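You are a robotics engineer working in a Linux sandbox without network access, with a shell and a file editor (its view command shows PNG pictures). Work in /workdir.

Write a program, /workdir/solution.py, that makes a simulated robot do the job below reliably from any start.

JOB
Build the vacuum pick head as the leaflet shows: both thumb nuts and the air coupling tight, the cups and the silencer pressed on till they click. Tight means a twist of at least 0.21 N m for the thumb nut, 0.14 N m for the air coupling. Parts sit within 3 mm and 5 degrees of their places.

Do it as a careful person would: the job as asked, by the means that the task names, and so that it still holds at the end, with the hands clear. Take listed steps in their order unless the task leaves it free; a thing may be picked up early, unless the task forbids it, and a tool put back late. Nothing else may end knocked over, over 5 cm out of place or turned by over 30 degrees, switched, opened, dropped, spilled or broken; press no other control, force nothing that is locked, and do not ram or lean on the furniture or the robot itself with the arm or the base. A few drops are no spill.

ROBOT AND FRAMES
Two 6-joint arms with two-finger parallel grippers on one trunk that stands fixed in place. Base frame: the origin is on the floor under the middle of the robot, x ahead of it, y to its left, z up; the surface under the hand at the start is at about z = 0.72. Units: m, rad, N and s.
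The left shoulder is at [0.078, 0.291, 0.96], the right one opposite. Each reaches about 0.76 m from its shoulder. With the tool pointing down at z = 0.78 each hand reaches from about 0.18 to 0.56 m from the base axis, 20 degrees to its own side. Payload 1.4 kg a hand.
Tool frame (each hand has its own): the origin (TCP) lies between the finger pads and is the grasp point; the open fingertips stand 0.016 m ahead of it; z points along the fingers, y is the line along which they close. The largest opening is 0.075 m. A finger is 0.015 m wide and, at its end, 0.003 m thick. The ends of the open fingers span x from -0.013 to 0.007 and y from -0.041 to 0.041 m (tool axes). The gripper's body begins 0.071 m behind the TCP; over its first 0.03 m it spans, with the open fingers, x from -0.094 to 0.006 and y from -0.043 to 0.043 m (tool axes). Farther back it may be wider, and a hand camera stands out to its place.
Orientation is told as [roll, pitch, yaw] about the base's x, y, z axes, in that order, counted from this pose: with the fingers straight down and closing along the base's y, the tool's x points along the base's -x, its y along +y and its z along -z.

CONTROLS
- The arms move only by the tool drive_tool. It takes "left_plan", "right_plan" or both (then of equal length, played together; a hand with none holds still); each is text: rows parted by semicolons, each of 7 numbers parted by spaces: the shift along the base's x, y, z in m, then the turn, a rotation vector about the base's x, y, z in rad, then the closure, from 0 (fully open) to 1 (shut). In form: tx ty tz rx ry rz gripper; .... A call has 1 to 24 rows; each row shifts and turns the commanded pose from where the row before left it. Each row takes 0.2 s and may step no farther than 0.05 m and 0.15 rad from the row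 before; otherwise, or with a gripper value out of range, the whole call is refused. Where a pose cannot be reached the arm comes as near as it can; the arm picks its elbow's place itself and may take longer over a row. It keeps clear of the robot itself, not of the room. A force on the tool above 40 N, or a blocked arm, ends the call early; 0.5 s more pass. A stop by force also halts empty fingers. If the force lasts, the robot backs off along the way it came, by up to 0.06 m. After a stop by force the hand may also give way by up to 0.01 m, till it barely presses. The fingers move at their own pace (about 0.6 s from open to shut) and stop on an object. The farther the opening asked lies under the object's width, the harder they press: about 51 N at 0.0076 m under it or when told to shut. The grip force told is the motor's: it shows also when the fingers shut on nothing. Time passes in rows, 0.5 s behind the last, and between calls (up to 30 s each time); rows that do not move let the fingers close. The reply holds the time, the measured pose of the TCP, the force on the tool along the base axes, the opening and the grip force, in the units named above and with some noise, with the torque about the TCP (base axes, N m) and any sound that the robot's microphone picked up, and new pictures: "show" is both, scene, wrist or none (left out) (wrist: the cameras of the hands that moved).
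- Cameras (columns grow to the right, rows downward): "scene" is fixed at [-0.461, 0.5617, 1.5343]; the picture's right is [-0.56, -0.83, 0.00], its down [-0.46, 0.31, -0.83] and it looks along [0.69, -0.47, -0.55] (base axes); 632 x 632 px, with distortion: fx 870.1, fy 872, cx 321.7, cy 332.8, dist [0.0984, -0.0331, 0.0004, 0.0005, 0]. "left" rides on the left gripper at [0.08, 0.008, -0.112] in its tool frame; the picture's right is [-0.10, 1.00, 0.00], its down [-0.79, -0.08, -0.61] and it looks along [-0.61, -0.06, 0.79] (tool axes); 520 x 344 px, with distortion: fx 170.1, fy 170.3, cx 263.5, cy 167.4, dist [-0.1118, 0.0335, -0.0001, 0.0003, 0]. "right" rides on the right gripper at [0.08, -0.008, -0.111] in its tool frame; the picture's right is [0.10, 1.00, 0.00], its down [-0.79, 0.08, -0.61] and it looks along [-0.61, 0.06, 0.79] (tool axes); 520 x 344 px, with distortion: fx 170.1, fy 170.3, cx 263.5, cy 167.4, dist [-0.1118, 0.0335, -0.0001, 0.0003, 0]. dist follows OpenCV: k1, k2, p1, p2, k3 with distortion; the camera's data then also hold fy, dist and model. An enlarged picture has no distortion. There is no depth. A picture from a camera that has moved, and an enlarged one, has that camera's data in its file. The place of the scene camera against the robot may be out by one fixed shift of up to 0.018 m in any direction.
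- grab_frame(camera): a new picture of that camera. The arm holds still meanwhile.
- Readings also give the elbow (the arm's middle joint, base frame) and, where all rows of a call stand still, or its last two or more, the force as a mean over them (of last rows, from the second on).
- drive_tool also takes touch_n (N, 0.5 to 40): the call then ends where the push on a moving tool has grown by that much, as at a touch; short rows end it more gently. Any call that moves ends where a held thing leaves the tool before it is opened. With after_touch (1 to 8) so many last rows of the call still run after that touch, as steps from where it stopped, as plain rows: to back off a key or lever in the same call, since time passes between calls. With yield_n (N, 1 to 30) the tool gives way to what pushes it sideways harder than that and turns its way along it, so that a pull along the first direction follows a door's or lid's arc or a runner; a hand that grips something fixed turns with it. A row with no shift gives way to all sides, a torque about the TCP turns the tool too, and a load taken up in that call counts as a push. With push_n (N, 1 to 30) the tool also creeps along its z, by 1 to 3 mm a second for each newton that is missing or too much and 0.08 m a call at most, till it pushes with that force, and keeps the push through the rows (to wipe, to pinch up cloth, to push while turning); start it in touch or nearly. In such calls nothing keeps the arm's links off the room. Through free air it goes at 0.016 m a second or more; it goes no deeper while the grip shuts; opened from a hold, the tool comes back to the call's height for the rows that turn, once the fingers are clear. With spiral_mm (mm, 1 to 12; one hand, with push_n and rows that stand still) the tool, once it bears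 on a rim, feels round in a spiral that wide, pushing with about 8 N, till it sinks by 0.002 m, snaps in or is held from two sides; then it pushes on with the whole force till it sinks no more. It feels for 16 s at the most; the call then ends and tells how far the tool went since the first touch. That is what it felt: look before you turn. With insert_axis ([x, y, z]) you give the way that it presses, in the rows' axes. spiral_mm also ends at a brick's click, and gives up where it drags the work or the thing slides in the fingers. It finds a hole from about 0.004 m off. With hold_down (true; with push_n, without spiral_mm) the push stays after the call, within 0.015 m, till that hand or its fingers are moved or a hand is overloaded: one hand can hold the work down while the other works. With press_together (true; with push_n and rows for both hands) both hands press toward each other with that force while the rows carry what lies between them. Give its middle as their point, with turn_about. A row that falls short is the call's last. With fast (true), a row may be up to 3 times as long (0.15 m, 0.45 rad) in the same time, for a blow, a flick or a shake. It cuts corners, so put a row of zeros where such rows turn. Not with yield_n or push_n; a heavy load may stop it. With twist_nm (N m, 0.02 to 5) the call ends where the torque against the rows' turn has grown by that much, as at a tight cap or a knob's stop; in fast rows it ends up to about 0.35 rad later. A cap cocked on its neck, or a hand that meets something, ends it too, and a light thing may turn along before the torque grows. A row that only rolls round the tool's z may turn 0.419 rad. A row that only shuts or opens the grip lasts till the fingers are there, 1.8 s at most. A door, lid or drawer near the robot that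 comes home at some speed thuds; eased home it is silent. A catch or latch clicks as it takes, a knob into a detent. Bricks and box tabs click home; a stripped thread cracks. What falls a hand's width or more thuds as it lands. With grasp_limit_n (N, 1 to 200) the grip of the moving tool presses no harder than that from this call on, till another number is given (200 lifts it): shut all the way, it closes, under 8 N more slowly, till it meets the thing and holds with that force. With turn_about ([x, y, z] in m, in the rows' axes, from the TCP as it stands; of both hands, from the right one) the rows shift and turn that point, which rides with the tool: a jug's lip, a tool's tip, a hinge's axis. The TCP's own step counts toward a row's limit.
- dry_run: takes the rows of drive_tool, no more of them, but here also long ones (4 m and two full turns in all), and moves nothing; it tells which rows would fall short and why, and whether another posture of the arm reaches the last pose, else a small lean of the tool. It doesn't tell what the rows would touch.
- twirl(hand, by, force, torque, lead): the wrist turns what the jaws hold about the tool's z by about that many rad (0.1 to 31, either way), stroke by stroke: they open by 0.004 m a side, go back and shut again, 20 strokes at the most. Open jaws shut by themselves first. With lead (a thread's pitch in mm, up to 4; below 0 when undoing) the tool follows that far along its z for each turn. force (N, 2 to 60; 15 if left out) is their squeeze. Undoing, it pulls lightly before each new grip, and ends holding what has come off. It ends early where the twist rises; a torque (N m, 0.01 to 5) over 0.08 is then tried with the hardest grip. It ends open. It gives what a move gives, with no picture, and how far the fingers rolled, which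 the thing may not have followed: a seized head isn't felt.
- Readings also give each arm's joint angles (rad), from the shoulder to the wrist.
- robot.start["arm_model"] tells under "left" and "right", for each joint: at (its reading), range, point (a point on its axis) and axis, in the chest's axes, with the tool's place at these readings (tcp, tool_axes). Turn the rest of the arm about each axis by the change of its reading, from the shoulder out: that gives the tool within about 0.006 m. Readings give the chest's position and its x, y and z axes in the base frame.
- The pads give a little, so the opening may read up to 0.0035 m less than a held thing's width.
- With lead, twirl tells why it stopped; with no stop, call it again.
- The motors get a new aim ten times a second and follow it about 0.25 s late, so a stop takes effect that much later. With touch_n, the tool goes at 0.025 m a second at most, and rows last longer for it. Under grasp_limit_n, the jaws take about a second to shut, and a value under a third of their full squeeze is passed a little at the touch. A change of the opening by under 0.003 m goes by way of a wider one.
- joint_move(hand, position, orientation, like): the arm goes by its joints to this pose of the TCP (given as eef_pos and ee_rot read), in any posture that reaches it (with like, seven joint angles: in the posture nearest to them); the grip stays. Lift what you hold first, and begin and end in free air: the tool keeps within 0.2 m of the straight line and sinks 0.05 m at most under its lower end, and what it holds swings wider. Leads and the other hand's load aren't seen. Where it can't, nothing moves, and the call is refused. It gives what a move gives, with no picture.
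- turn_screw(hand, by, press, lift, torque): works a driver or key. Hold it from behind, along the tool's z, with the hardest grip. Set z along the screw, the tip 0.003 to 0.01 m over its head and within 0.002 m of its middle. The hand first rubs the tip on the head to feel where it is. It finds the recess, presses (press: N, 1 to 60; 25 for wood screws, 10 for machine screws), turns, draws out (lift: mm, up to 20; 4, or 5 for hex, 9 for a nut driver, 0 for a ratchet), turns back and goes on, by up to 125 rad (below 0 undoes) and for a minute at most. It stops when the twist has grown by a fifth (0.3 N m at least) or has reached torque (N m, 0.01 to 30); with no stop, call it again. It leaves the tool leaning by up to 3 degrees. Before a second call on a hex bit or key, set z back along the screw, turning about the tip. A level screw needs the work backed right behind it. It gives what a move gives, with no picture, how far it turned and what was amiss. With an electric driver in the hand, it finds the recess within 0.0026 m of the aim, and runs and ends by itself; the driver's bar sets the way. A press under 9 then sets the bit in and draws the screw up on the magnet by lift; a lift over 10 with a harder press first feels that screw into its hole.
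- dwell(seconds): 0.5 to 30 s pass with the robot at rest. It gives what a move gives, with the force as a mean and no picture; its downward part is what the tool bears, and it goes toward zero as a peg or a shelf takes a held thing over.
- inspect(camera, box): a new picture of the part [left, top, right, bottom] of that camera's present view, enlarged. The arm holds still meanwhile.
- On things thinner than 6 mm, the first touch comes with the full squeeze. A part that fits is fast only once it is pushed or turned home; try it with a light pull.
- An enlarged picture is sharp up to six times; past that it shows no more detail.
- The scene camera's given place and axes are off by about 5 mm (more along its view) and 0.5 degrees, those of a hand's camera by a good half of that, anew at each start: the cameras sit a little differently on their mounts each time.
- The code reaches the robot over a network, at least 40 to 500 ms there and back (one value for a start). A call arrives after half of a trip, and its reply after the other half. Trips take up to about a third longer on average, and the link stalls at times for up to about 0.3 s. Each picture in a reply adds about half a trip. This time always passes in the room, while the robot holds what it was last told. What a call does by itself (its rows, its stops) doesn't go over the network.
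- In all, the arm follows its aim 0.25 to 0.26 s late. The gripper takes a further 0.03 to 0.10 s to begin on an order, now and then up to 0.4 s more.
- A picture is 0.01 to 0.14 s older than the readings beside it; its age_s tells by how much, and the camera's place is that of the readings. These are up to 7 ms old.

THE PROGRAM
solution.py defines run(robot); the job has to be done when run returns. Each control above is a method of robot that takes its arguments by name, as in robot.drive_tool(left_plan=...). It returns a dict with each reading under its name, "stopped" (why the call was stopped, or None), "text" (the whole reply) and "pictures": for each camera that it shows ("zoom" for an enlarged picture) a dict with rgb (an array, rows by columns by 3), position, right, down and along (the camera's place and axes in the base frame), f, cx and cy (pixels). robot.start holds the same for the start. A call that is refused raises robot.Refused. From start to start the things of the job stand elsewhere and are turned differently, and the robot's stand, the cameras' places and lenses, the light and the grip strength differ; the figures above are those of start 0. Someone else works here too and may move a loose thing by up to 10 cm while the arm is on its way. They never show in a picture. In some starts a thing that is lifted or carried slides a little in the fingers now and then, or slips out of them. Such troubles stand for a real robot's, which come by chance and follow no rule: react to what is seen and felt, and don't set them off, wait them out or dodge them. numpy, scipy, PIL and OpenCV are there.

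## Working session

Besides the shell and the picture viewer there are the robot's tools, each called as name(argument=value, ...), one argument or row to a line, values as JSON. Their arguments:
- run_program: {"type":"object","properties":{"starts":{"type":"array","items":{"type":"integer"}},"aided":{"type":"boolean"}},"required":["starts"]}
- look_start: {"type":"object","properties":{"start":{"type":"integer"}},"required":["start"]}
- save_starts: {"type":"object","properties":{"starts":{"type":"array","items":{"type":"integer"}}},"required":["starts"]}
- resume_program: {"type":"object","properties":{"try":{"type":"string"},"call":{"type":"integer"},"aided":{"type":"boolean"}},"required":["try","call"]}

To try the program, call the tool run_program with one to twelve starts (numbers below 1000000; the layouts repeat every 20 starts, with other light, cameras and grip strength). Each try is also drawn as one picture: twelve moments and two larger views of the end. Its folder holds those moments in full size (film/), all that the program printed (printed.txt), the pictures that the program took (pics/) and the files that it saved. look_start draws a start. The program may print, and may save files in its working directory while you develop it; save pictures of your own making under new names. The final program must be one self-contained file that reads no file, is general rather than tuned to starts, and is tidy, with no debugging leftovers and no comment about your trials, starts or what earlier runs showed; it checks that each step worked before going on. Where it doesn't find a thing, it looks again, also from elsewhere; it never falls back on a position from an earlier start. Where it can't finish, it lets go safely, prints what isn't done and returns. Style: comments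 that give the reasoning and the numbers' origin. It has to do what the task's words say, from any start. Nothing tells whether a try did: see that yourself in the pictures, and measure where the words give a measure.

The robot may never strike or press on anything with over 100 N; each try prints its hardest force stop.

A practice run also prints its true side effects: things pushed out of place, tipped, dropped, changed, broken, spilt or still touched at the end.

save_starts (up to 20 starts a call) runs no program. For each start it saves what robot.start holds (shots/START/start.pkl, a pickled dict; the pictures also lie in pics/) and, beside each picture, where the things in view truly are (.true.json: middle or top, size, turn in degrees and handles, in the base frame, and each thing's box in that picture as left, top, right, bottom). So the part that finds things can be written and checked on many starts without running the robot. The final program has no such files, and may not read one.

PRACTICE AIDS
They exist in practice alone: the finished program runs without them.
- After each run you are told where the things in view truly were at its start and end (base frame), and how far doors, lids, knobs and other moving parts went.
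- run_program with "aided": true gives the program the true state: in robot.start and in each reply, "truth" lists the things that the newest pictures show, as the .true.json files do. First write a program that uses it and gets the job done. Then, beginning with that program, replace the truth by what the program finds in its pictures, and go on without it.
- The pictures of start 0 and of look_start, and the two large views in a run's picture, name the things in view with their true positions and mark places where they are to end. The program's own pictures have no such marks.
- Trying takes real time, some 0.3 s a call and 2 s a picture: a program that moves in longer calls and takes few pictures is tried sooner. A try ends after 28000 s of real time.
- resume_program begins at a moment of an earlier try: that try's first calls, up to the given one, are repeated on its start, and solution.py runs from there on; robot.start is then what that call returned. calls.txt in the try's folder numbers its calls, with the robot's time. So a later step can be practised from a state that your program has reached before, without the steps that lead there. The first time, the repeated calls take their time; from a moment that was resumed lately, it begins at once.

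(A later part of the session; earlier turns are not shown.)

View /workdir/view/o.jpg

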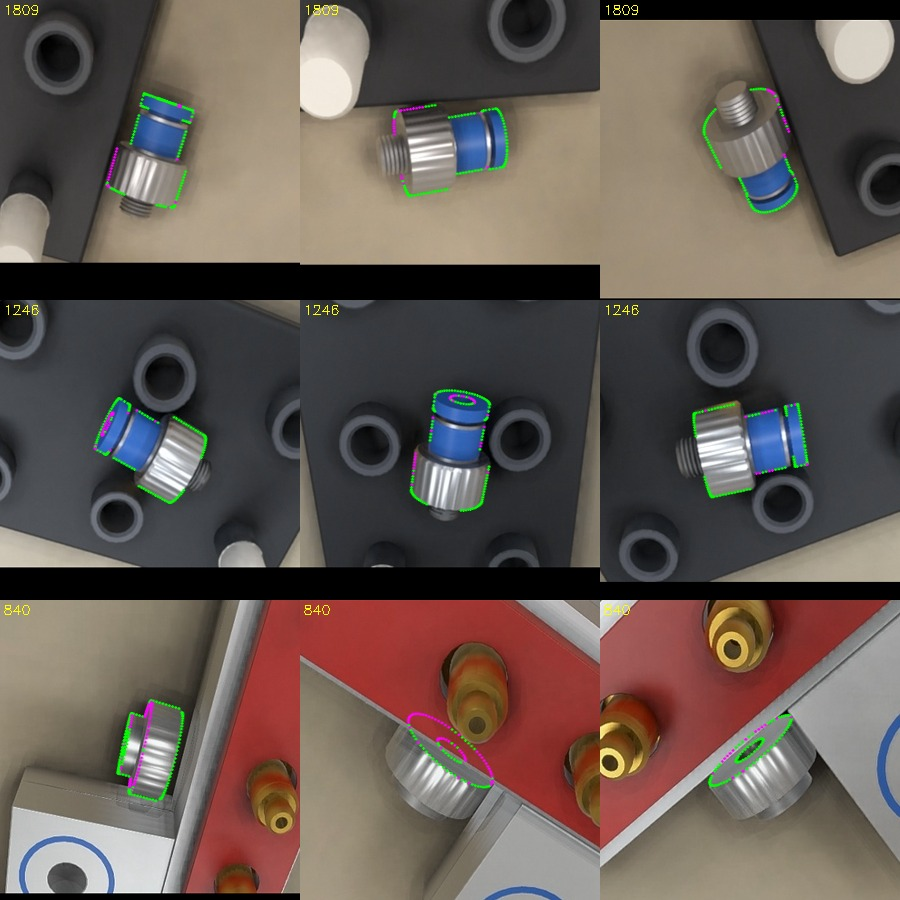

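```bash
cd /workdir; wc -l src/*; cat build.py; cat src/p10*; cat src/p20*
```

```text
   120 src/p10_geometry.py
   317 src/p20_arm.py
   207 src/p30_vision.py
   187 src/p35_models.py
   187 src/p40_eyes.py
   146 src/p42_survey.py
   271 src/p45_bench.py
   479 src/p50_fitter.py
   319 src/p55_job.py
    12 src/p60_run.py
  2245 total
"""build.py [extra files] : development build; build.py final : the tidy file"""
import sys,glob,re,base64,zlib
final=sys.argv[1:]==['final']
parts=[open(f).read().strip('\n') for f in sorted(glob.glob('/workdir/src/p*.py'))]
parts=[p for p in parts if p]
if not final: parts[1:1]=[open('/workdir/dev/dbg.py').read()];parts+=[open(f).read() if f.endswith('.py') else '_BLOB=%r'%base64.b64encode(zlib.compress(open(f,'rb').read())) for f in sys.argv[1:]]
s='\n\n\n'.join(parts)+'\n'
if final: s=''.join(l for l in s.splitlines(True) if '#DBG' not in l)
open('/workdir/solution.py','w').write(s);compile(s,'solution.py','exec');print(len(s.splitlines()),'lines')
import itertools
import math
from collections import Counter
from contextlib import suppress
from typing import NamedTuple

import cv2
import numpy as np
from scipy.ndimage import map_coordinates
from scipy.spatial.transform import Rotation

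MM = 0.001
DEG = math.pi / 180
UP = np.array([0.0, 0.0, 1.0])
DOWN = np.diag([-1.0, 1.0, -1.0])  # the tool's axes at roll = pitch = yaw = 0
inv = np.linalg.inv
norm = np.linalg.norm


# ---------------------------------------------------------------- poses (4 x 4 matrices)

def turn(vector):
    """Rotation matrix of a rotation vector."""
    return cv2.Rodrigues(np.asarray(vector, float))[0]


def turn_of(matrix):
    """Rotation vector of a rotation matrix."""
    return Rotation.from_matrix(matrix).as_rotvec()


def squared(axes):
    """The rotation matrix nearest to axes that were told with few digits."""
    return Rotation.from_matrix(axes).as_matrix()


def pose(place=(0, 0, 0), axes=None):
    result = np.eye(4)
    result[:3, 3] = place
    if axes is not None:
        result[:3, :3] = axes
    return result


def flat_pose(x, y, z, yaw):
    return pose((x, y, z), turn(UP * yaw))


def axis_pose(place, axis):
    """A frame whose z lies along the axis."""
    across = np.cross(UP, axis)
    return pose(place, turn(unit(across) * math.atan2(norm(across), axis[2])))


def nudge(frame, step):
    """The frame after a step (shift, turn) along and about its own axes."""
    return frame @ pose(step[:3], turn(step[3:]))


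def step_between(first, second):
    """The step for which nudge(first, step) is second."""
    change = inv(first) @ second
    return np.r_[change[:3, 3], turn_of(change[:3, :3])]


def gap(first, second):
    """The shift and turn from one pose to another, in the base's axes."""
    return np.r_[second[:3, 3] - first[:3, 3], turn_of(second[:3, :3] @ first[:3, :3].T)]


def shifted(frame, shift):
    """The frame moved along the base's axes."""
    return pose(frame[:3, 3] + shift, frame[:3, :3])


def carry(frame, points):
    return np.asarray(points) @ frame[:3, :3].T + frame[:3, 3]


def unit(vectors):
    return vectors / np.maximum(norm(vectors, axis=-1, keepdims=True), 1e-12)


def wrap(angle):
    return (angle + math.pi) % (2 * math.pi) - math.pi


def heading(vector):
    return math.atan2(vector[1], vector[0])


def toward(yaw):
    return np.array([math.cos(yaw), math.sin(yaw), 0.0])


def leaning(yaw, lean):
    """Axes with a level y, leant so that their lower end points toward yaw."""
    return turn(UP * yaw) @ turn((0, -lean, 0))


def tilt_of(axes):
    """The lean of such axes."""
    return math.atan2(axes[2, 0], axes[2, 2])


def tool_axes(yaw, lean):
    return leaning(yaw, lean) @ DOWN


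def spread(shift, angle):
    """Covariance of a step, from standard deviations in mm and degrees (one or three each)."""
    return np.diag(np.r_[np.ones(3) * shift * MM, np.ones(3) * angle * DEG] ** 2)


def spread_about(frame, pivot, shift, angle):
    """The same for a frame that is in doubt along and about the axes of another frame."""
    local = inv(frame) @ pivot
    axes, place = local[:3, :3], local[:3, 3]
    effect = np.block([[axes, np.cross(place, axes.T).T], [np.zeros((3, 3)), axes]])
    return effect @ spread(shift, angle) @ effect.T
# ---------------------------------------------------------------- the arms

TABLE = 0.72  # the frame that all estimates share is tied to the table at this height
JOINTS = [0, 1, 3, 4, 5, 6]  # the third of the seven readings belongs to no real joint
FULL_OPENING = 75 * MM
WRIST, WRIST_RADIUS = np.array([-44, 0, -166]) * MM, 45 * MM  # its middle in the tool's frame, and the room it takes
TRAVEL_HEIGHT = 0.875  # a held stem then passes 2 cm over the finished head

# How the true joints differ from the motors' readings, fitted to pictures of the manifold.
SAG = np.array([0, -2.6, 0.1, -6.5, -7.4, 0]) * DEG  # per metre of the hand's lever about the joint
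HAND_WEIGHT_AT = np.array([-44, 0, -130]) * MM
BACKLASH = np.array([2.3, 0, 0, 0, 1.4, 0.65]) * 1e-3  # rad to either side
BACKLASH_TRAVEL = 0.003  # rad that the motor goes from the middle of the play to its end
STIFFNESS = np.array([80, 80, 80, 10, 10, 10])  # N m per rad that a command leads its joint


class Trouble(Exception):
    """A step that could not be done."""


class Missing(Trouble):
    """A thing is not where it was thought to be."""


class Linkage:
    """Kinematics of one arm, as its motors read it."""

    def __init__(self, start, side):
        model = start["arm_model"][side]
        chest = np.array(start["chest position"])
        self.zero = np.array(model["at"])[JOINTS]
        self.points = np.array(model["point"])[JOINTS] + chest
        self.axes = unit(np.array(model["axis"])[JOINTS])
        self.low, self.high = np.array(model["range"])[JOINTS].T
        self.tool = pose(chest + model["tcp"], squared(np.transpose(model["tool_axes"])))
        self.foot = self.points[0]
        self.mirror = -np.sign(self.axes[0, 2])  # the right arm counts its swivels the other way

    def forward(self, joints):
        """The tool's pose, and the Jacobian of its shift and turn in base axes."""
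        frame = np.eye(4)
        axes, points = np.empty((6, 3)), np.empty((6, 3))
        for i, angle in enumerate(joints - self.zero):
            axes[i], points[i] = frame[:3, :3] @ self.axes[i], carry(frame, self.points[i])
            spin = turn(self.axes[i] * angle)
            frame = frame @ pose(self.points[i] - spin @ self.points[i], spin)
        frame = frame @ self.tool
        return frame, np.vstack([np.cross(axes, frame[:3, 3] - points).T, axes.T])

    def inverse(self, target, joints=None):
        """The joint angles for a pose with the elbow up, or None if it is out of reach."""
        if joints is None:
            bearing = heading(target[:3, 3] - 0.2 * target[:3, 2] - self.foot)
            roll = wrap(heading(target[:3, 1]) - 90 * DEG - bearing)
            joints = np.array([-self.mirror * bearing, 0.7, 1.4, 0.8, 1.57, self.mirror * roll])
        joints = joints.copy()
        for _ in range(20):
            frame, jacobian = self.forward(joints)
            miss = gap(frame, target)
            if np.abs(miss).max() < 1e-6:
                return joints
            change = jacobian.T @ np.linalg.solve(jacobian @ jacobian.T + 1e-6 * np.eye(6), miss)
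            joints += change * min(1, 0.4 / np.abs(change).max())
            joints[2] = max(joints[2], 0.3)  # the elbow is straight at 0.24 rad
        return None

    def slack(self, joints):
        """How far (rad) the posture is from a joint's stop or from a stretched elbow."""
        return min((joints - self.low).min(), (self.high - joints).min(), (joints[2] - 0.45) / 2)


class Belief:
    """A Kalman filter over what is unknown about both arms and the manifold's place.

    Each arm has 15 numbers: six joint offsets, the shift of its foot, and a small rest of the
    tool's pose that is forgotten as the arm moves. The last three are the manifold's x, y and yaw.
    """

    ARM = np.r_[np.array([1.5, 0.4, 0.6, 2, 3.5, 3]) * DEG, np.array([8, 4, 3]) * MM, [0.5 * MM] * 3, [0.15 * DEG] * 3]
    MANIFOLD = slice(30, 33)

    def __init__(self):
        self.mean = np.zeros(33)
        self.mean[[1, 16]] = -1.1 * DEG  # the shoulder always hangs that much beside its reading
        self.cov = np.diag(np.r_[self.ARM, self.ARM, 1, 1, 1] ** 2)

    def fade(self, part, keep, deviations):
        """Keeps that share of some numbers and makes up the rest with fresh doubt."""
        self.mean[part] *= keep
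        self.cov[part] *= keep
        self.cov[:, part] *= keep
        self.cov[part, part] += np.diag(np.square(deviations)) * (1 - keep ** 2)

    def update(self, effect, expected, step, information):
        """Takes in a fitted pose: effect maps the state to it, expected was its covariance before."""
        shared = self.cov @ effect.T
        self.mean += shared @ np.linalg.solve(expected, step)
        self.cov -= shared @ information @ np.linalg.solve(np.eye(6) + expected @ information, shared.T)
        self.cov = (self.cov + self.cov.T) / 2

    @property
    def manifold(self):
        x, y, yaw = self.mean[self.MANIFOLD]
        return flat_pose(x, y, TABLE + MANIFOLD_HEIGHT, yaw)

    def place_manifold(self, frame, shift, angle):
        """Starts afresh on the manifold's place, with that doubt in mm and degrees."""
        self.fade(self.MANIFOLD, 0, [shift * MM, shift * MM, angle * DEG])
        self.mean[self.MANIFOLD] = frame[0, 3], frame[1, 3], heading(frame[:3, 0])

    def jostle_manifold(self, shift, angle):
        """Adds to the doubt about the manifold's place, as it lies loose and has been worked on."""
        self.cov[self.MANIFOLD, self.MANIFOLD] += np.diag([shift * MM, shift * MM, angle * DEG]) ** 2


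class Arm:
    """Moves one hand by its true pose, which is the reading corrected by the belief."""

    def __init__(self, robot, side, belief):
        self.robot, self.side, self.belief = robot, side, belief
        self.sign = 1 if side == "left" else -1
        self.part = slice(0, 15) if side == "left" else slice(15, 30)
        self.linkage = Linkage(robot.start, side)
        self.joints = np.array(robot.start[side + "_joint angles"])[JOINTS]
        self.play = np.zeros(6)  # where each joint is in its backlash, -1 to 1
        self.lead = np.zeros(6)  # by how much the command leads each joint
        self.told_opening = FULL_OPENING
        self.settled = True
        self.heard = ""
        self.read(robot.start)
        self.command = self.joints.copy()

    def read(self, reply):
        value = lambda name: reply[f"{self.side}_{name}"]
        told = pose(value("eef_pos"), Rotation.from_euler("xyz", value("ee_rot")).as_matrix() @ DOWN)
        # The pose is told with more digits than the joint angles.
        rounded = np.array(value("joint angles"))[JOINTS]
        joints = self.linkage.inverse(told, rounded)
        joints = rounded if joints is None else joints
        moved = joints - self.joints
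        self.joints = joints
        self.play = np.clip(self.play + moved / BACKLASH_TRAVEL, -1, 1)
        self.opening = value("gripper_width")
        self.force = np.array(reply.get(f"{self.side}_mean force", value("force")))  #DBG
        self.twist = value("moment")[2]
        self.heard += str(reply.get("heard", ""))
        way = np.abs(moved).sum()
        first = self.part.start
        self.belief.fade(slice(first + 9, first + 15), math.exp(-way / 0.6), Belief.ARM[9:])
        self.belief.fade(slice(first, first + 6), 1 - 1e-4 * min(way, 1), Belief.ARM[:6])

    def true_pose(self, joints, errors=None, play=0):
        errors = self.belief.mean[self.part] if errors is None else errors
        frame, jacobian = self.linkage.forward(joints)
        lever = jacobian[2] + np.cross(jacobian[3:].T, frame[:3, :3] @ HAND_WEIGHT_AT)[:, 2]
        frame = self.linkage.forward(joints + errors[:6] + SAG * lever - BACKLASH * play)[0]
        return nudge(shifted(frame, errors[6:9]), errors[9:])

    @property
    def pose(self):
        return self.true_pose(self.joints, play=self.play)

    def joints_for(self, target, guess=None, play=0):
        """The readings at which the tool truly has this pose, or None."""
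        joints = self.linkage.inverse(target, guess) if guess is None else guess
        for _ in range(3):
            if joints is None:
                return None
            joints = self.linkage.inverse(self.linkage.forward(joints)[0] @ inv(self.true_pose(joints, play=play)) @ target, joints)
        return joints

    def slack_at(self, target):
        # The wrist lies 0.17 m behind the tool's origin; a quick test spares most hopeless searches.
        joints = None if self.distance(carry(target, -0.17 * UP)) > 0.54 else self.joints_for(target)
        return -math.inf if joints is None else self.linkage.slack(joints)

    def reach(self, target, guess=None, play=0):
        joints = self.joints_for(target, guess, play)
        if joints is None or self.linkage.slack(joints) < -0.08:
            raise Trouble(f"the {self.side} hand cannot reach {target[:3, 3].round(3)}")
        return joints

    def nearby(self, target):
        """The readings for a pose so near that the backlash stays as it is."""
        return self.reach(target, self.joints, self.play)

    def wrist(self, target):
        """The middle of the wrist and of the motor that stands out from it, with the tool at this pose."""
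        middle = carry(target, WRIST)
        outward = unit(np.cross(target[:3, 2], np.cross(UP, toward(self.bearing(middle)))))
        return middle + np.array([[0], [35], [70]]) * MM * outward

    def bearing(self, point):
        return heading(point - self.linkage.foot)

    def distance(self, points):
        return norm((points - self.linkage.foot)[..., :2], axis=-1)

    def call(self, name, **arguments):
        reply = getattr(self.robot, name)(**arguments)
        LOG(self, name, arguments, reply)  #DBG
        return reply

    def drive(self, path, opening=None, still=0, **options):
        """Commands the joints through the postures, and then stands for so many rows.

        Returns whether a limit on the twist among the options has ended the move.
        """
        corners = [self.command] + list(path)
        path = corners[:1] + [joints for a, b in zip(corners, corners[1:]) for joints in self.between(a, b, 0.048)]
        path += corners[-1:] * still
        self.told_opening = self.told_opening if opening is None else opening
        frames = [self.linkage.forward(joints)[0] for joints in path]
        rows = [" ".join(f"{v:.6f}" for v in (*gap(a, b), 1 - self.told_opening / FULL_OPENING))
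                for a, b in zip(frames, frames[1:])]
        for first in range(0, len(rows), 24):  # the most rows that a call takes
            reply = self.call("drive_tool", **{self.side + "_plan": ";".join(rows[first:first + 24])}, **options)
            self.command, self.settled = path[:first + 25][-1], False
            self.read(reply)
            if reply["stopped"] or "out of reach" in reply["text"]:
                self.command = self.joints.copy()  # the robot goes on from where it has got to
                if "twist_nm" in options and any(word in str(reply["stopped"]) for word in ("twist", "torque")):
                    return True
                if reply["stopped"] or first + 24 < len(rows):
                    raise Trouble(f"the {self.side} hand was stopped: {reply['stopped'] or 'out of reach'}")
        return False

    def between(self, first, last, stride):
        """Postures from one to another whose rows keep within the stride and the limit on turns."""
        count = 1
        while True:
            path = np.linspace(first, last, count + 1)
            frames = [self.linkage.forward(joints)[0] for joints in path]
            steps = np.array([gap(a, b) for a, b in zip(frames, frames[1:])])
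            excess = max(norm(steps[:, :3], axis=1).max() / stride, norm(steps[:, 3:], axis=1).max() / 0.135)
            if excess <= 1:
                return list(path[1:])
            count = max(count + 1, int(count * excess))

    def route(self, targets, stride):
        """Postures along straight lines through true poses; the joints share out the turning."""
        path, joints, place = [], self.joints, self.pose[:3, 3]
        for target in targets:
            leg = self.between(joints, self.reach(target), stride)
            for count, posture in enumerate(leg, 1):
                frame = self.true_pose(posture)
                frame[:3, 3] = place + (target[:3, 3] - place) * count / len(leg)
                straight = self.joints_for(frame, posture)
                if straight is not None and self.linkage.slack(straight) > 0:
                    posture = straight
                path += self.between(joints, posture, stride * 1.1)
                joints = posture
            place = target[:3, 3]
        return path

    def move(self, *targets, stride=0.04, **options):
        """Goes through the poses; the arm comes to rest some millimetres off the last."""
        path = np.array(self.route(targets, stride))
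        path += (self.command - self.joints) * np.linspace(1, 0, len(path) + 1)[1:, None]
        self.drive(path, **options)
        self.lead = 0.7 * (self.command - self.joints)

    def correct(self, target, stride=0.01, **options):
        """A short step to the pose, with the command leading by what the joints have trailed so far.

        Every move ends with a fresh scatter of about 0.6 mm, so the lead is a running mean.
        """
        self.drive(self.between(self.command, self.nearby(target) + self.lead, stride), **options)
        self.lead += 0.45 * (self.command - self.joints - self.lead)

    def line_up(self, target, tolerance, **options):
        """Corrects until the tool is that near to the vertical through the pose, four times at most."""
        for _ in range(4):
            self.correct(target, **options)
            if norm(gap(self.pose, target)[:2]) < tolerance:
                return

    def effort(self, force, point):
        """The lead of the joints' commands with which the hand presses down on a point with that force."""
        jacobian = self.linkage.forward(self.joints)[1]
        return -force * jacobian.T @ np.r_[UP, np.cross(point - self.pose[:3, 3], UP)] / STIFFNESS

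    def relax(self, force=0):
        """Takes the command back to where the arm is, so that it presses down with only that force."""
        self.lead = np.zeros(6)
        self.drive(self.between(self.command, self.joints + self.effort(force, self.pose[:3, 3]), 0.025))

    def grip(self, opening, **options):
        self.drive([], opening=opening, still=2, **options)

    def eased(self, target):
        """The pose, leant outward as far as it takes to reach it."""
        across = np.cross(toward(self.bearing(target[:3, 3])), UP)
        for lean in np.arange(0, 40, 3) * DEG:
            leant = pose(target[:3, 3], turn(across * lean) @ target[:3, :3])
            if self.slack_at(leant) > 0.03:
                return leant
        return target

    def travel(self, target, **options):
        """Goes up, across and down to a pose."""
        height = max(TRAVEL_HEIGHT, target[2, 3])
        corners = [self.eased(shifted(end, UP * (min(height, end[2, 3] + 0.13) - end[2, 3])))
                   for end in (self.pose, target) if end[2, 3] < height - 0.01]
        self.move(*corners, target, **options)

    def park(self):
        """Gets out of the other arm's way, high over the near corner of the table."""
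        home = pose((0.22, 0.4 * self.sign, 0.95), DOWN)
        if norm(gap(self.pose, home)[:3]) > 0.05:
            self.travel(home)

    def settle(self):
        """Lets the arm come to rest, so that the readings fit the next picture."""
        if not self.settled:
            self.read(self.call("dwell", seconds=0.5))
            self.settled = True
```

```bash
cd /workdir; cat src/p30* src/p35*
```

```text
# ---------------------------------------------------------------- pictures and edge fitting

# Colours are divided by the table's, which takes out the light and the camera's cast. Each
# channel below is then zero on the table and high on one kind of thing.
LIGHT, METAL, BRASS, RED, BLUE = range(5)
DARK, BARE, EDGY = LIGHT, 5, 6  # with the channels' names, these number the colours that a pixel can have
CHANNELS = np.array([[1 / 3, 1 / 3, 1 / 3], [-1, 0, 1], [0, 1, -1], [1, -4 / 3, 1 / 3], [-4 / 3, 0, 1]], np.float32)


def camera_pose(picture):
    return pose(picture["position"], squared(np.c_[picture["right"], picture["down"], picture["along"]]))


def wide_pixels(picture, points):
    """Where points of the camera's frame show in its wide view, which is distorted."""
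    rays = points[:, :2] / np.maximum(points[:, 2:], 0.02)
    spot = np.minimum((rays ** 2).sum(axis=1, keepdims=True), 3)
    first, second = picture["dist"][:2]
    return rays * (1 + first * spot + second * spot ** 2) * picture["f"] + (picture["cx"], picture["cy"])


def table_tint(picture):
    """The table's colour in a wide view: the median over the bench, of all that is not dark."""
    points = np.mgrid[0.2:0.6:0.01, -0.5:0.5:0.01, TABLE:TABLE + 1].reshape(3, -1).T
    pixels = wide_pixels(picture, carry(inv(camera_pose(picture)), points)).astype(int)
    columns, rows = pixels[((pixels >= 0) & (pixels < picture["rgb"].shape[1::-1])).all(axis=1)].T
    colours = picture["rgb"][rows, columns] + 1.0
    light = colours.mean(axis=1, keepdims=True)
    bright = light[:, 0] > 0.6 * np.percentile(light, 75)
    return np.median((colours / light)[bright], axis=0) * np.median(light[bright])


class Shot:
    """An enlarged picture. Its mask and its obstacles hide the things that are looked for."""

    def __init__(self, picture, tint, camera):
        self.rgb, self.camera = picture["rgb"], camera
        self.focal, self.centre = picture["f"], np.array([picture["cx"], picture["cy"]])
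        self.tint = tint  #DBG
        image = self.rgb.astype(np.float32) / np.float32(tint)
        self.channels = np.moveaxis(cv2.GaussianBlur(image, (0, 0), 0.7) @ CHANNELS.T, 2, 0)
        self.mask = np.zeros(self.rgb.shape[:2], np.uint8)
        self.obstacles = []

    def pixels(self, points):
        """Where points of the camera's frame show."""
        return points[..., :2] / np.maximum(points[..., 2:], 0.01) * self.focal + self.centre

    def cover(self, mask, points, margin=3):
        """Marks the convex hull of points of the camera's frame."""
        points = points[points[:, 2] > 0.02]
        if len(points) > 2:
            hull = cv2.convexHull(self.pixels(points).round().astype(np.int32))
            cv2.fillConvexPoly(mask, hull, 1)
            cv2.polylines(mask, [hull], True, 1, 2 * margin)

    def hide(self, points, margin=3):
        """Masks the convex hull of points of the room."""
        self.cover(self.mask, carry(inv(self.camera), points), margin)

    def sample(self, channel, pixels):
        """A channel's values at pixels; not a number outside the picture."""
        channel = np.broadcast_to(channel, pixels.shape[:-1])
        return map_coordinates(self.channels, [channel, pixels[..., 1], pixels[..., 0]], order=1, cval=np.nan)


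def edge_points(points, tangents, outward, channel, rise):
    """Rows that describe edges: rise is 1 where the channel rises outward, -1 where it falls, else 0."""
    count = len(points)
    return np.c_[points, np.broadcast_to(tangents, (count, 3)), np.broadcast_to(outward, (count, 3)),
                 np.broadcast_to(channel, count), np.broadcast_to(rise, count)]


NO_EDGES = np.zeros((0, 11))


def circle_edges(centre, radius, channel, rise, count=24):
    """A level circle, given in mm."""
    angles = np.arange(count) * 2 * math.pi / count
    outward = np.c_[np.cos(angles), np.sin(angles), np.zeros(count)]
    return edge_points((centre + radius * outward) * MM, np.cross(UP, outward), outward, channel, rise)


def line_edges(first, last, outward, channel, rise, pitch=3):
    """A straight edge, given in mm."""
    first, last = np.array(first, float), np.array(last, float)
    count = max(1, int(norm(last - first) / pitch))
    share = (np.arange(count)[:, None] + 0.5) / count
    return edge_points((first + share * (last - first)) * MM, unit(last - first), outward, channel, rise)


def moved_edges(frame, edges):
    axes = frame[:3, :3].T
    return np.c_[carry(frame, edges[:, :3]), edges[:, 3:6] @ axes, edges[:, 6:9] @ axes, edges[:, 9:]]


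def above(edges, height):
    return edges[edges[:, 2] > height]


def flattened(edges, eye):
    """The edges, moved along the lines of sight into the plane z = 0."""
    drop = lambda points: eye + (points - eye) * eye[2] / (eye[2] - points[:, 2:])
    points = drop(edges[:, :3])
    along = unit(drop(edges[:, :3] + 1e-4 * edges[:, 3:6]) - points)
    across = np.cross(along, UP)
    across *= np.sign((across * (drop(edges[:, :3] + 1e-4 * edges[:, 6:9]) - points)).sum(axis=1, keepdims=True))
    return np.c_[points, along, across, edges[:, 9:]]


def unmasked(shot, frame, edges, mask):
    """The edges that lie in the picture and are not hidden."""
    pixels = shot.pixels(carry(frame, edges[:, :3]))
    return edges[map_coordinates(mask, pixels[:, ::-1].T, order=0, cval=1) == 0]


def edge_normals(shot, frame, edges):
    """The edges' pixels, and their outward normals in the picture."""
    seen = moved_edges(frame, edges)
    pixels = shot.pixels(seen[:, :3])
    along = unit(shot.pixels(seen[:, :3] + 1e-4 * seen[:, 3:6]) - pixels)
    normals = np.c_[along[:, 1], -along[:, 0]]
    outward = shot.pixels(seen[:, :3] + 1e-4 * seen[:, 6:9]) - pixels
    return pixels, normals * np.where((outward * normals).sum(axis=1) < 0, -1, 1)[:, None]


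def nearest_steps(shot, edges, pixels, normals, reach):
    """Along each normal, the offset of the best step within reach, and whether there is one."""
    offsets = np.arange(-reach - 1.5, reach + 1.6, 0.5)
    values = shot.sample(edges[:, 9:10], pixels[:, None] + offsets[:, None] * normals[:, None])
    slopes = np.nan_to_num(values[:, 2:] - values[:, :-2])
    slopes = np.where(edges[:, 10:] == 0, np.abs(slopes), slopes * edges[:, 10:])
    before, here, after = slopes[:, :-2], slopes[:, 1:-1], slopes[:, 2:]
    offsets = offsets[2:-2]
    peaks = np.where((here >= before) & (here >= after), here, 0)
    best = np.arange(len(edges)), (peaks / (1 + (offsets / reach) ** 2)).argmax(axis=1)
    between = 0.25 * (before[best] - after[best]) / np.minimum(before[best] - 2 * here[best] + after[best], -1e-6)
    return offsets[best[1]] + np.clip(between, -0.5, 0.5), peaks[best] > 0.012  # the grain stays below that


class Fit:
    """The pose (in the camera's frame) at which a model's edges lie on the picture's.

    model(frame) gives the edges that show at that pose. The search along the edges' normals
    narrows through the reaches (pixels), and the guess with its covariance counts as a prior.
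    """

    def __init__(self, shot, guess, cov, model, reaches, start=None):
        self.frame = guess if start is None else start
        self.edges, self.information, self.hits, self.share = NO_EDGES, np.zeros((6, 6)), 0, 0.0
        prior = inv(cov)
        self.guess, self.prior = guess, cov  #DBG
        for reach in reaches:
            edges = model(self.frame)
            if len(edges) < 8:
                return
            pixels, normals = edge_normals(shot, self.frame, edges)
            offsets, found = nearest_steps(shot, edges, pixels, normals, reach)
            targets = pixels + normals * offsets[:, None]
            for _ in range(3):
                points = carry(self.frame, edges[:, :3])
                pixels = shot.pixels(points)
                misses = ((targets - pixels) * normals).sum(axis=1)
                by_shift = np.c_[normals * shot.focal, -((pixels - shot.centre) * normals).sum(axis=1)]
                by_shift = by_shift / np.maximum(points[:, 2:], 0.01) @ self.frame[:3, :3]
                jacobian = np.c_[by_shift, np.cross(edges[:, :3], by_shift)]
                weights = found / (1 + (2.5 * misses / reach) ** 2) ** 2
                information = jacobian.T @ (jacobian * weights[:, None])
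                pull = jacobian.T @ (weights * misses) - prior @ step_between(guess, self.frame)
                self.frame = nudge(self.frame, np.linalg.solve(information + prior, pull))
        self.edges, self.good = edges, found & (np.abs(misses) < 1.2)
        self.information, self.hits, self.share = information, int(self.good.sum()), self.good.mean()
        self.cov = inv(information + prior)
        self.pixels = pixels  #DBG


def search_plane(shot, plane, edges, span, yaws, cell):
    """The level pose, near that of the plane, where a flat model's edges agree best with the picture.

    The picture is redrawn as seen from straight above, so that a shift is a plain correlation.
    Returns the mean agreement (up to 1) and the pose in the camera's frame.
    """
    half = int(norm(edges[:, :2], axis=1).max() / cell) + 2
    grid = np.arange(-half - int(span / cell), half + int(span / cell) + 1) * cell
    x, y = np.meshgrid(grid, grid)
    source = shot.pixels(carry(plane, np.stack([x, y, 0 * x], axis=-1))).astype(np.float32)
    redraw = lambda image: cv2.remap(image, source, None, cv2.INTER_LINEAR)
    valid = cv2.erode(redraw(1 - shot.mask), np.ones((5, 5)))
    slopes = {}
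    for channel in np.unique(edges[:, 9]).astype(int):
        above = cv2.GaussianBlur(redraw(shot.channels[channel]), (0, 0), 1.3)
        slope = np.dstack([cv2.Sobel(above, -1, 1, 0), cv2.Sobel(above, -1, 0, 1)]) / 8
        strong = 0.04 if channel == LIGHT else 0.02  # slopes beyond this count all the same
        slopes[channel] = slope * (valid / (norm(slope, axis=2) + strong))[..., None]
    best = -1, None
    for yaw in yaws:
        turned = moved_edges(flat_pose(0, 0, 0, yaw), edges)
        columns, rows = (turned[:, :2] / cell).round().astype(int).T + half
        agreement = 0
        for channel, slope in slopes.items():
            template = np.zeros((2 * half + 1, 2 * half + 1, 2), np.float32)
            np.add.at(template, (rows, columns), turned[:, 6:8] * turned[:, 10:] * (turned[:, 9:10] == channel))
            agreement += cv2.matchTemplate(slope.astype(np.float32), template, cv2.TM_CCORR)
        _, value, _, (column, row) = cv2.minMaxLoc(agreement)
        if value / len(edges) > best[0]:
            best = value / len(edges), plane @ flat_pose(grid[column + half], grid[row + half], 0, yaw)
    return best
# ---------------------------------------------------------------- the things, measured in pictures (mm)

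class Turned:
    """A turned part. Its frame stands in the middle of its lower end, with z along its axis.

    profile: (z, radius, channel) from the bottom up; the channel belongs to the stretch below.
    rings: (z, radius, channel, rise) of circles on its faces; bands: the same on its wall, with the rise upward.
    paint: (z, radius, colour) of spots on the side that faces the eye; the first has its main colour.
    The fingers take it within grip_span when it stands, and at one of the waists, best the first, when it lies.
    Let go at a tilt of up to sway (degrees, two thirds of the angle at which it would topple), it rights itself.
    """

    def __init__(self, name, profile, rings, paint, grip_radius, grip_span, waists, sway=0, bands=()):
        self.name, self.paint = name, paint
        self.heights, self.radii = np.array([row[:2] for row in profile], float).T * MM
        self.channels = [row[2] for row in profile]
        self.length, self.radius = self.heights[-1], self.radii.max()
        self.grip_radius, self.grip_span, self.waists = grip_radius * MM, np.array(grip_span) * MM, np.array(waists) * MM
        self.waist, self.sway = self.waists[0], sway * DEG
        circles = [circle_edges((0, 0, z), r, *look, count=int(8 + 5 * r)) for z, r, *look in [*rings, *bands]]
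        for band in circles[len(rings):]:
            band[:, 6:9] = UP
        self.rings = np.vstack([NO_EDGES] + circles)
        angles = np.arange(12) * math.pi / 6
        self.hull = np.array([(r * math.cos(a), r * math.sin(a), z)
                              for z, r in zip(self.heights, self.radii) for a in angles])

    def blocked(self, points, eye, both_ways):
        """Whether the lines of sight through these points pass through the part."""
        lengths = np.arange(-40 if both_ways else 1, 40, 0.7) * MM
        line = points[:, None] + lengths[:, None] * unit(eye - points)[:, None]
        room = np.interp(line[..., 2], self.heights, self.radii, left=0, right=0)
        return (np.hypot(line[..., 0], line[..., 1]) < room - 0.15 * MM).any(axis=1)

    def edges(self, eye):
        """The outline and the rings, as seen from a point of the part's own frame."""
        corners = np.c_[np.r_[0, self.radii, 0], np.r_[self.heights[0], self.heights, self.length]]
        runs = np.diff(corners, axis=0)
        faces = unit(np.c_[runs[:, 1], -runs[:, 0]])  # outward normals, as (radial, axial)
        channels = self.channels + self.channels[-1:]
        rows = []
        for i, ((radial, axial), run) in enumerate(zip(faces, runs)):
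            # A face turns away from the eye along two lines.
            if radial > 0.05:
                count = max(1, int(norm(run) / MM))
                r, z = (corners[i] + run * (np.arange(count)[:, None] + 0.5) / count).T
                cosine = (r - axial * (eye[2] - z) / radial) / max(norm(eye[:2]), 1e-6)
                r, z, cosine = (v[np.abs(cosine) < 1] for v in (r, z, cosine))
                for side in (-1, 1):
                    angles = heading(eye) + side * np.arccos(cosine)
                    out = np.c_[np.cos(angles), np.sin(angles), 0 * angles]
                    rows.append((out * r[:, None] + UP * z[:, None], out * radial + UP * axial, channels[i]))
            # A rim is an outline where just one of its two faces is seen.
            if i and runs[i - 1, 0] * run[1] > runs[i - 1, 1] * run[0]:
                r, z = corners[i]
                angles = np.arange(0, 2 * math.pi, MM / r)
                out = np.c_[np.cos(angles), np.sin(angles), 0 * angles]
                points = out * r + UP * z
                below, above = (out * a + UP * b for a, b in faces[i - 1:i + 1])
                facing = [((eye - points) * normal).sum(axis=1, keepdims=True) for normal in (below, above)]
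                rim = (facing[0] * facing[1] < 0)[:, 0]
                outward = unit(below * np.abs(facing[1]) + above * np.abs(facing[0]))
                rows.append((points[rim], outward[rim], channels[i if radial > 0.05 else i - 1]))
        outline = np.vstack([NO_EDGES] + [
            edge_points(points, unit(np.cross(outward, eye - points)), outward, channel, 0 if channel == LIGHT else -1)
            for points, outward, channel in rows if channel is not None])
        return np.vstack([outline[~self.blocked(outline[:, :3], eye, True)],
                          self.rings[~self.blocked(self.rings[:, :3], eye, False)]])


class Knurled(Turned):
    """From above only its top face gives sharp edges, as the knurl mirrors what stands round it."""

    def edges(self, eye):
        edges = super().edges(eye)
        return above(edges, self.length - 0.1 * MM) if eye[2] > 0.25 * norm(eye) else edges


STEM = Turned("stem", [(0, 4.4, BRASS), (1.5, 5.9, BRASS), (4.5, 5.9, BRASS), (12, 5.9, None), (20, 5.9, BRASS),
                       (20, 9, BRASS), (24, 9, BRASS), (24, 5.8, BRASS), (44.6, 5.8, BRASS), (46, 4.3, BRASS),
                       (46, 3.3, BRASS), (50, 3.3, BRASS), (50, 3.65, BRASS), (52.7, 3.65, BRASS), (54, 2.5, BRASS)],
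              [(54, 1.5, LIGHT, 1)],
              [(32, 5.8, BRASS), (17, 5.9, BRASS), (23, 9, BRASS), (41, 5.8, BRASS), (51, 3, BRASS)],
              grip_radius=5.5, grip_span=(26.5, 45), waists=(36, 41, 9))
CUP = Turned("cup", [(0, 7.4, BLUE), (10, 7.4, BLUE), (11, 6.2, BLUE), (13.5, 8.8, BLUE), (16, 6.2, BLUE),
                     (18.5, 8.8, BLUE), (21, 6.2, BLUE), (24, 10, BLUE)],
             [(24, 10, BLUE, 0)], [(12, 7.4, BLUE), (3, 7.4, BLUE), (22, 8, BLUE), (23, -8, BLUE)],
             grip_radius=9, grip_span=(7, 24), waists=(15,), sway=20)
NUT = Knurled("nut", [(0, 9, LIGHT), (5, 9, LIGHT), (5, 14, None), (14.4, 14, LIGHT), (15, 13.2, None)],
              [(15, 4.4, LIGHT, 0), (15, 13.2, LIGHT, 0), (0, 5, LIGHT, 0), (0, 8.9, LIGHT, 0), (5, 13.7, LIGHT, 0)],
              [(15, 9, METAL), (15, -9, METAL)], grip_radius=14, grip_span=(4, 14), waists=(9.5,), sway=30)
COUPLING = Turned("coupling", [(0, 6, None), (8, 6, None), (8, 12.8, LIGHT), (21, 12.8, LIGHT), (22, 12, None),
                               (22, 8.6, None), (23, 8.6, None), (33.5, 8.6, BLUE), (34.5, 8.6, None), (34.5, 6, None),
                               (36.2, 6, None), (36.2, 9, BLUE), (40, 9, BLUE)],
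                  [(40, 4, BLUE, 0)], [(33, 8.6, BLUE), (26, 8.6, BLUE), (40, -7, BLUE), (22, 11, METAL)],
                  grip_radius=13, grip_span=(11.5, 21), waists=(34, 15), sway=10)
SILENCER = Turned("silencer", [(0, 3.05, LIGHT), (1, 3.95, LIGHT), (12, 3.95, LIGHT), (12, 8.5, LIGHT), (16.2, 8.5, LIGHT),
                               (16.2, 8, None), (46, 8, LIGHT), (48, 6.5, LIGHT)],
                  [], [(33, 8, METAL), (21, 8, METAL), (44, 8, METAL), (47, -5, METAL), (14, 8.5, DARK)],
                  grip_radius=8, grip_span=(24, 46), waists=(36, 28, 42), bands=[(16.22, 8, LIGHT, 1)])
# On its head the coupling hides most of its blue under its hexagon, so it is looked for as another shape.
UPENDED_COUPLING = Turned("coupling", [(0, 9, None), (18, 9, None), (18, 12.8, None), (32, 12.8, None), (32, 6, None), (40, 6, None)],
                          [], [(32, 9, METAL), (32, -9, METAL), (39, 3, METAL), (2, 9, BLUE)],
                          grip_radius=13, grip_span=(18, 32), waists=(25,))

TIGHT = {NUT: 0.21, COUPLING: 0.14}  # N m, from the job
CLICKING = CUP, SILENCER
PITCH = 1.25 * MM  # of both threads

# The manifold's frame lies in the middle of its bar's top face, x along the bar, the block at -y.
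MANIFOLD_HEIGHT = 34 * MM
HOLES = [-80, -48, -16, 16, 48, 80]
STUDS = [-126, 126]
AIR_IN, EXHAUST = (-32, -52), (32, -52)
MANIFOLD_OUTLINE = [(142, 20), (-142, 20), (-142, -20), (-54, -20), (-54, -72), (54, -72), (54, -20), (142, -20)]


def outline_edges(corners, channel, rise):
    corners = [np.r_[corner, 0.0] for corner in corners]
    return np.vstack([line_edges(a, b, np.cross(unit(b - a), UP), channel, rise)
                      for a, b in zip(corners, corners[1:] + corners[:1])])


MANIFOLD_EDGES = np.vstack([circle_edges((x, 0, 0), 6.4, LIGHT, 1) for x in HOLES] + [
    circle_edges((*AIR_IN, 0), 6.4, LIGHT, 1), circle_edges((*EXHAUST, 0), 4.43, LIGHT, 1, 18),
    circle_edges((*AIR_IN, 0.2), 16.05, BLUE, -1, 32), circle_edges((*AIR_IN, 0.2), 13.86, BLUE, 1, 32),
    outline_edges(MANIFOLD_OUTLINE, METAL, -1)])

STUD = Turned("stud", [(0, 8, None), (4, 8, None), (4, 4, None), (24, 4, None)], [], [],
              grip_radius=4, grip_span=(13.5, 24), waists=(19,))


class Keeper:
    """The red plate. Its frame lies in the middle of its lower face, x along it."""

    name = "keeper"
    half_size = np.array([141, 15]) * MM
    length, radius = 8 * MM, 15 * MM  # its height and half its width
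    grip_radius, waist, waists, sway = 15 * MM, 4 * MM, [4 * MM], 0
    outline = np.array([(141, 15), (-141, 15), (-141, -15), (141, -15)])
    hull = np.array([(x, y, z) for x in np.linspace(-141, 141, 13) for y in (-15, 15) for z in (0, 8)]) * MM
    holes = np.vstack([circle_edges((x, 0, 8), 6.9 if x in HOLES else 4.9, RED, 1, 20) for x in HOLES + STUDS])

    def edges(self, eye):
        """The holes and the outline, which runs along the foot of those sides that face the eye."""
        corners, rows = np.c_[self.outline, np.zeros(4)], [self.holes]
        for a, b in zip(corners, np.roll(corners, -1, axis=0)):
            outward = np.cross(unit(b - a), UP)
            height = UP * (0 if (eye - a * MM) @ outward > 0 else 8)
            rows.append(line_edges(a + height, b + height, outward, RED, -1))
        return np.vstack(rows)


KEEPER = Keeper()

# A finger's outline as its camera sees it: x, the distance outward from the pad, and z of the tool.
FINGER = np.array([(-44, 2.1, -26), (-21, 0.3, -1.5), (-5.3, 0, 15.1), (5.7, 0.1, 15.4), (6.1, 2.7, 15.5),
                   (6, 5.5, 0.4), (5.9, 7.8, -12), (5.8, 18.8, -38.2)])
FINGER_ROOT = np.array([(6, 0, -70), (6, 36, -70), (-90, 0, -70), (-90, 30, -70)])


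def finger_points(points, opening, side):
    """Points of one finger in the tool's frame, in mm."""
    return (points + (0, opening / MM / 2, 0)) * (1, side, 1)


def finger_edges(opening):
    rows = []
    for side in (-1, 1):
        corners = finger_points(FINGER, opening, side)
        outward = [(0, -side, 0)] * 3 + [(0, 0, 1)] + [(0, side, 0)] * 3
        rows += [line_edges(a, b, out, LIGHT, 1, pitch=1) for a, b, out in zip(corners, corners[1:], outward)]
    return np.vstack(rows)


def hand_points(opening):
    """Points over the fingers, the gripper's body and the camera, in the tool's frame."""
    finger = []
    for z in np.r_[np.arange(15.5, -20, -3), np.arange(-24, -72, -8)]:
        thick = np.interp(-z, [-15.5, -0.4, 12, 38, 70], [3, 5.5, 7.8, 18.8, 36])
        far = np.interp(-z, [-15.5, 1.5, 70], [-5.3, -21, -90])
        for x in np.linspace(6, far, 6):
            finger += [(x, 0, z), (x, thick * np.interp(-x, [10, 60], [1, 0.6]), z)]
    fingers = [finger_points(np.array(finger), opening, side) for side in (-1, 1)]
    body = [(x, y, -71) for x in np.linspace(-94, 6, 6) for y in np.linspace(-50, 50, 6)]
    camera = [(x, y, z) for x, z in ((68, -118), (90, -102), (108, -124)) for y in (-24, -8, 8, 24)]
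    return np.vstack(fingers + [body, camera]) * MM
```

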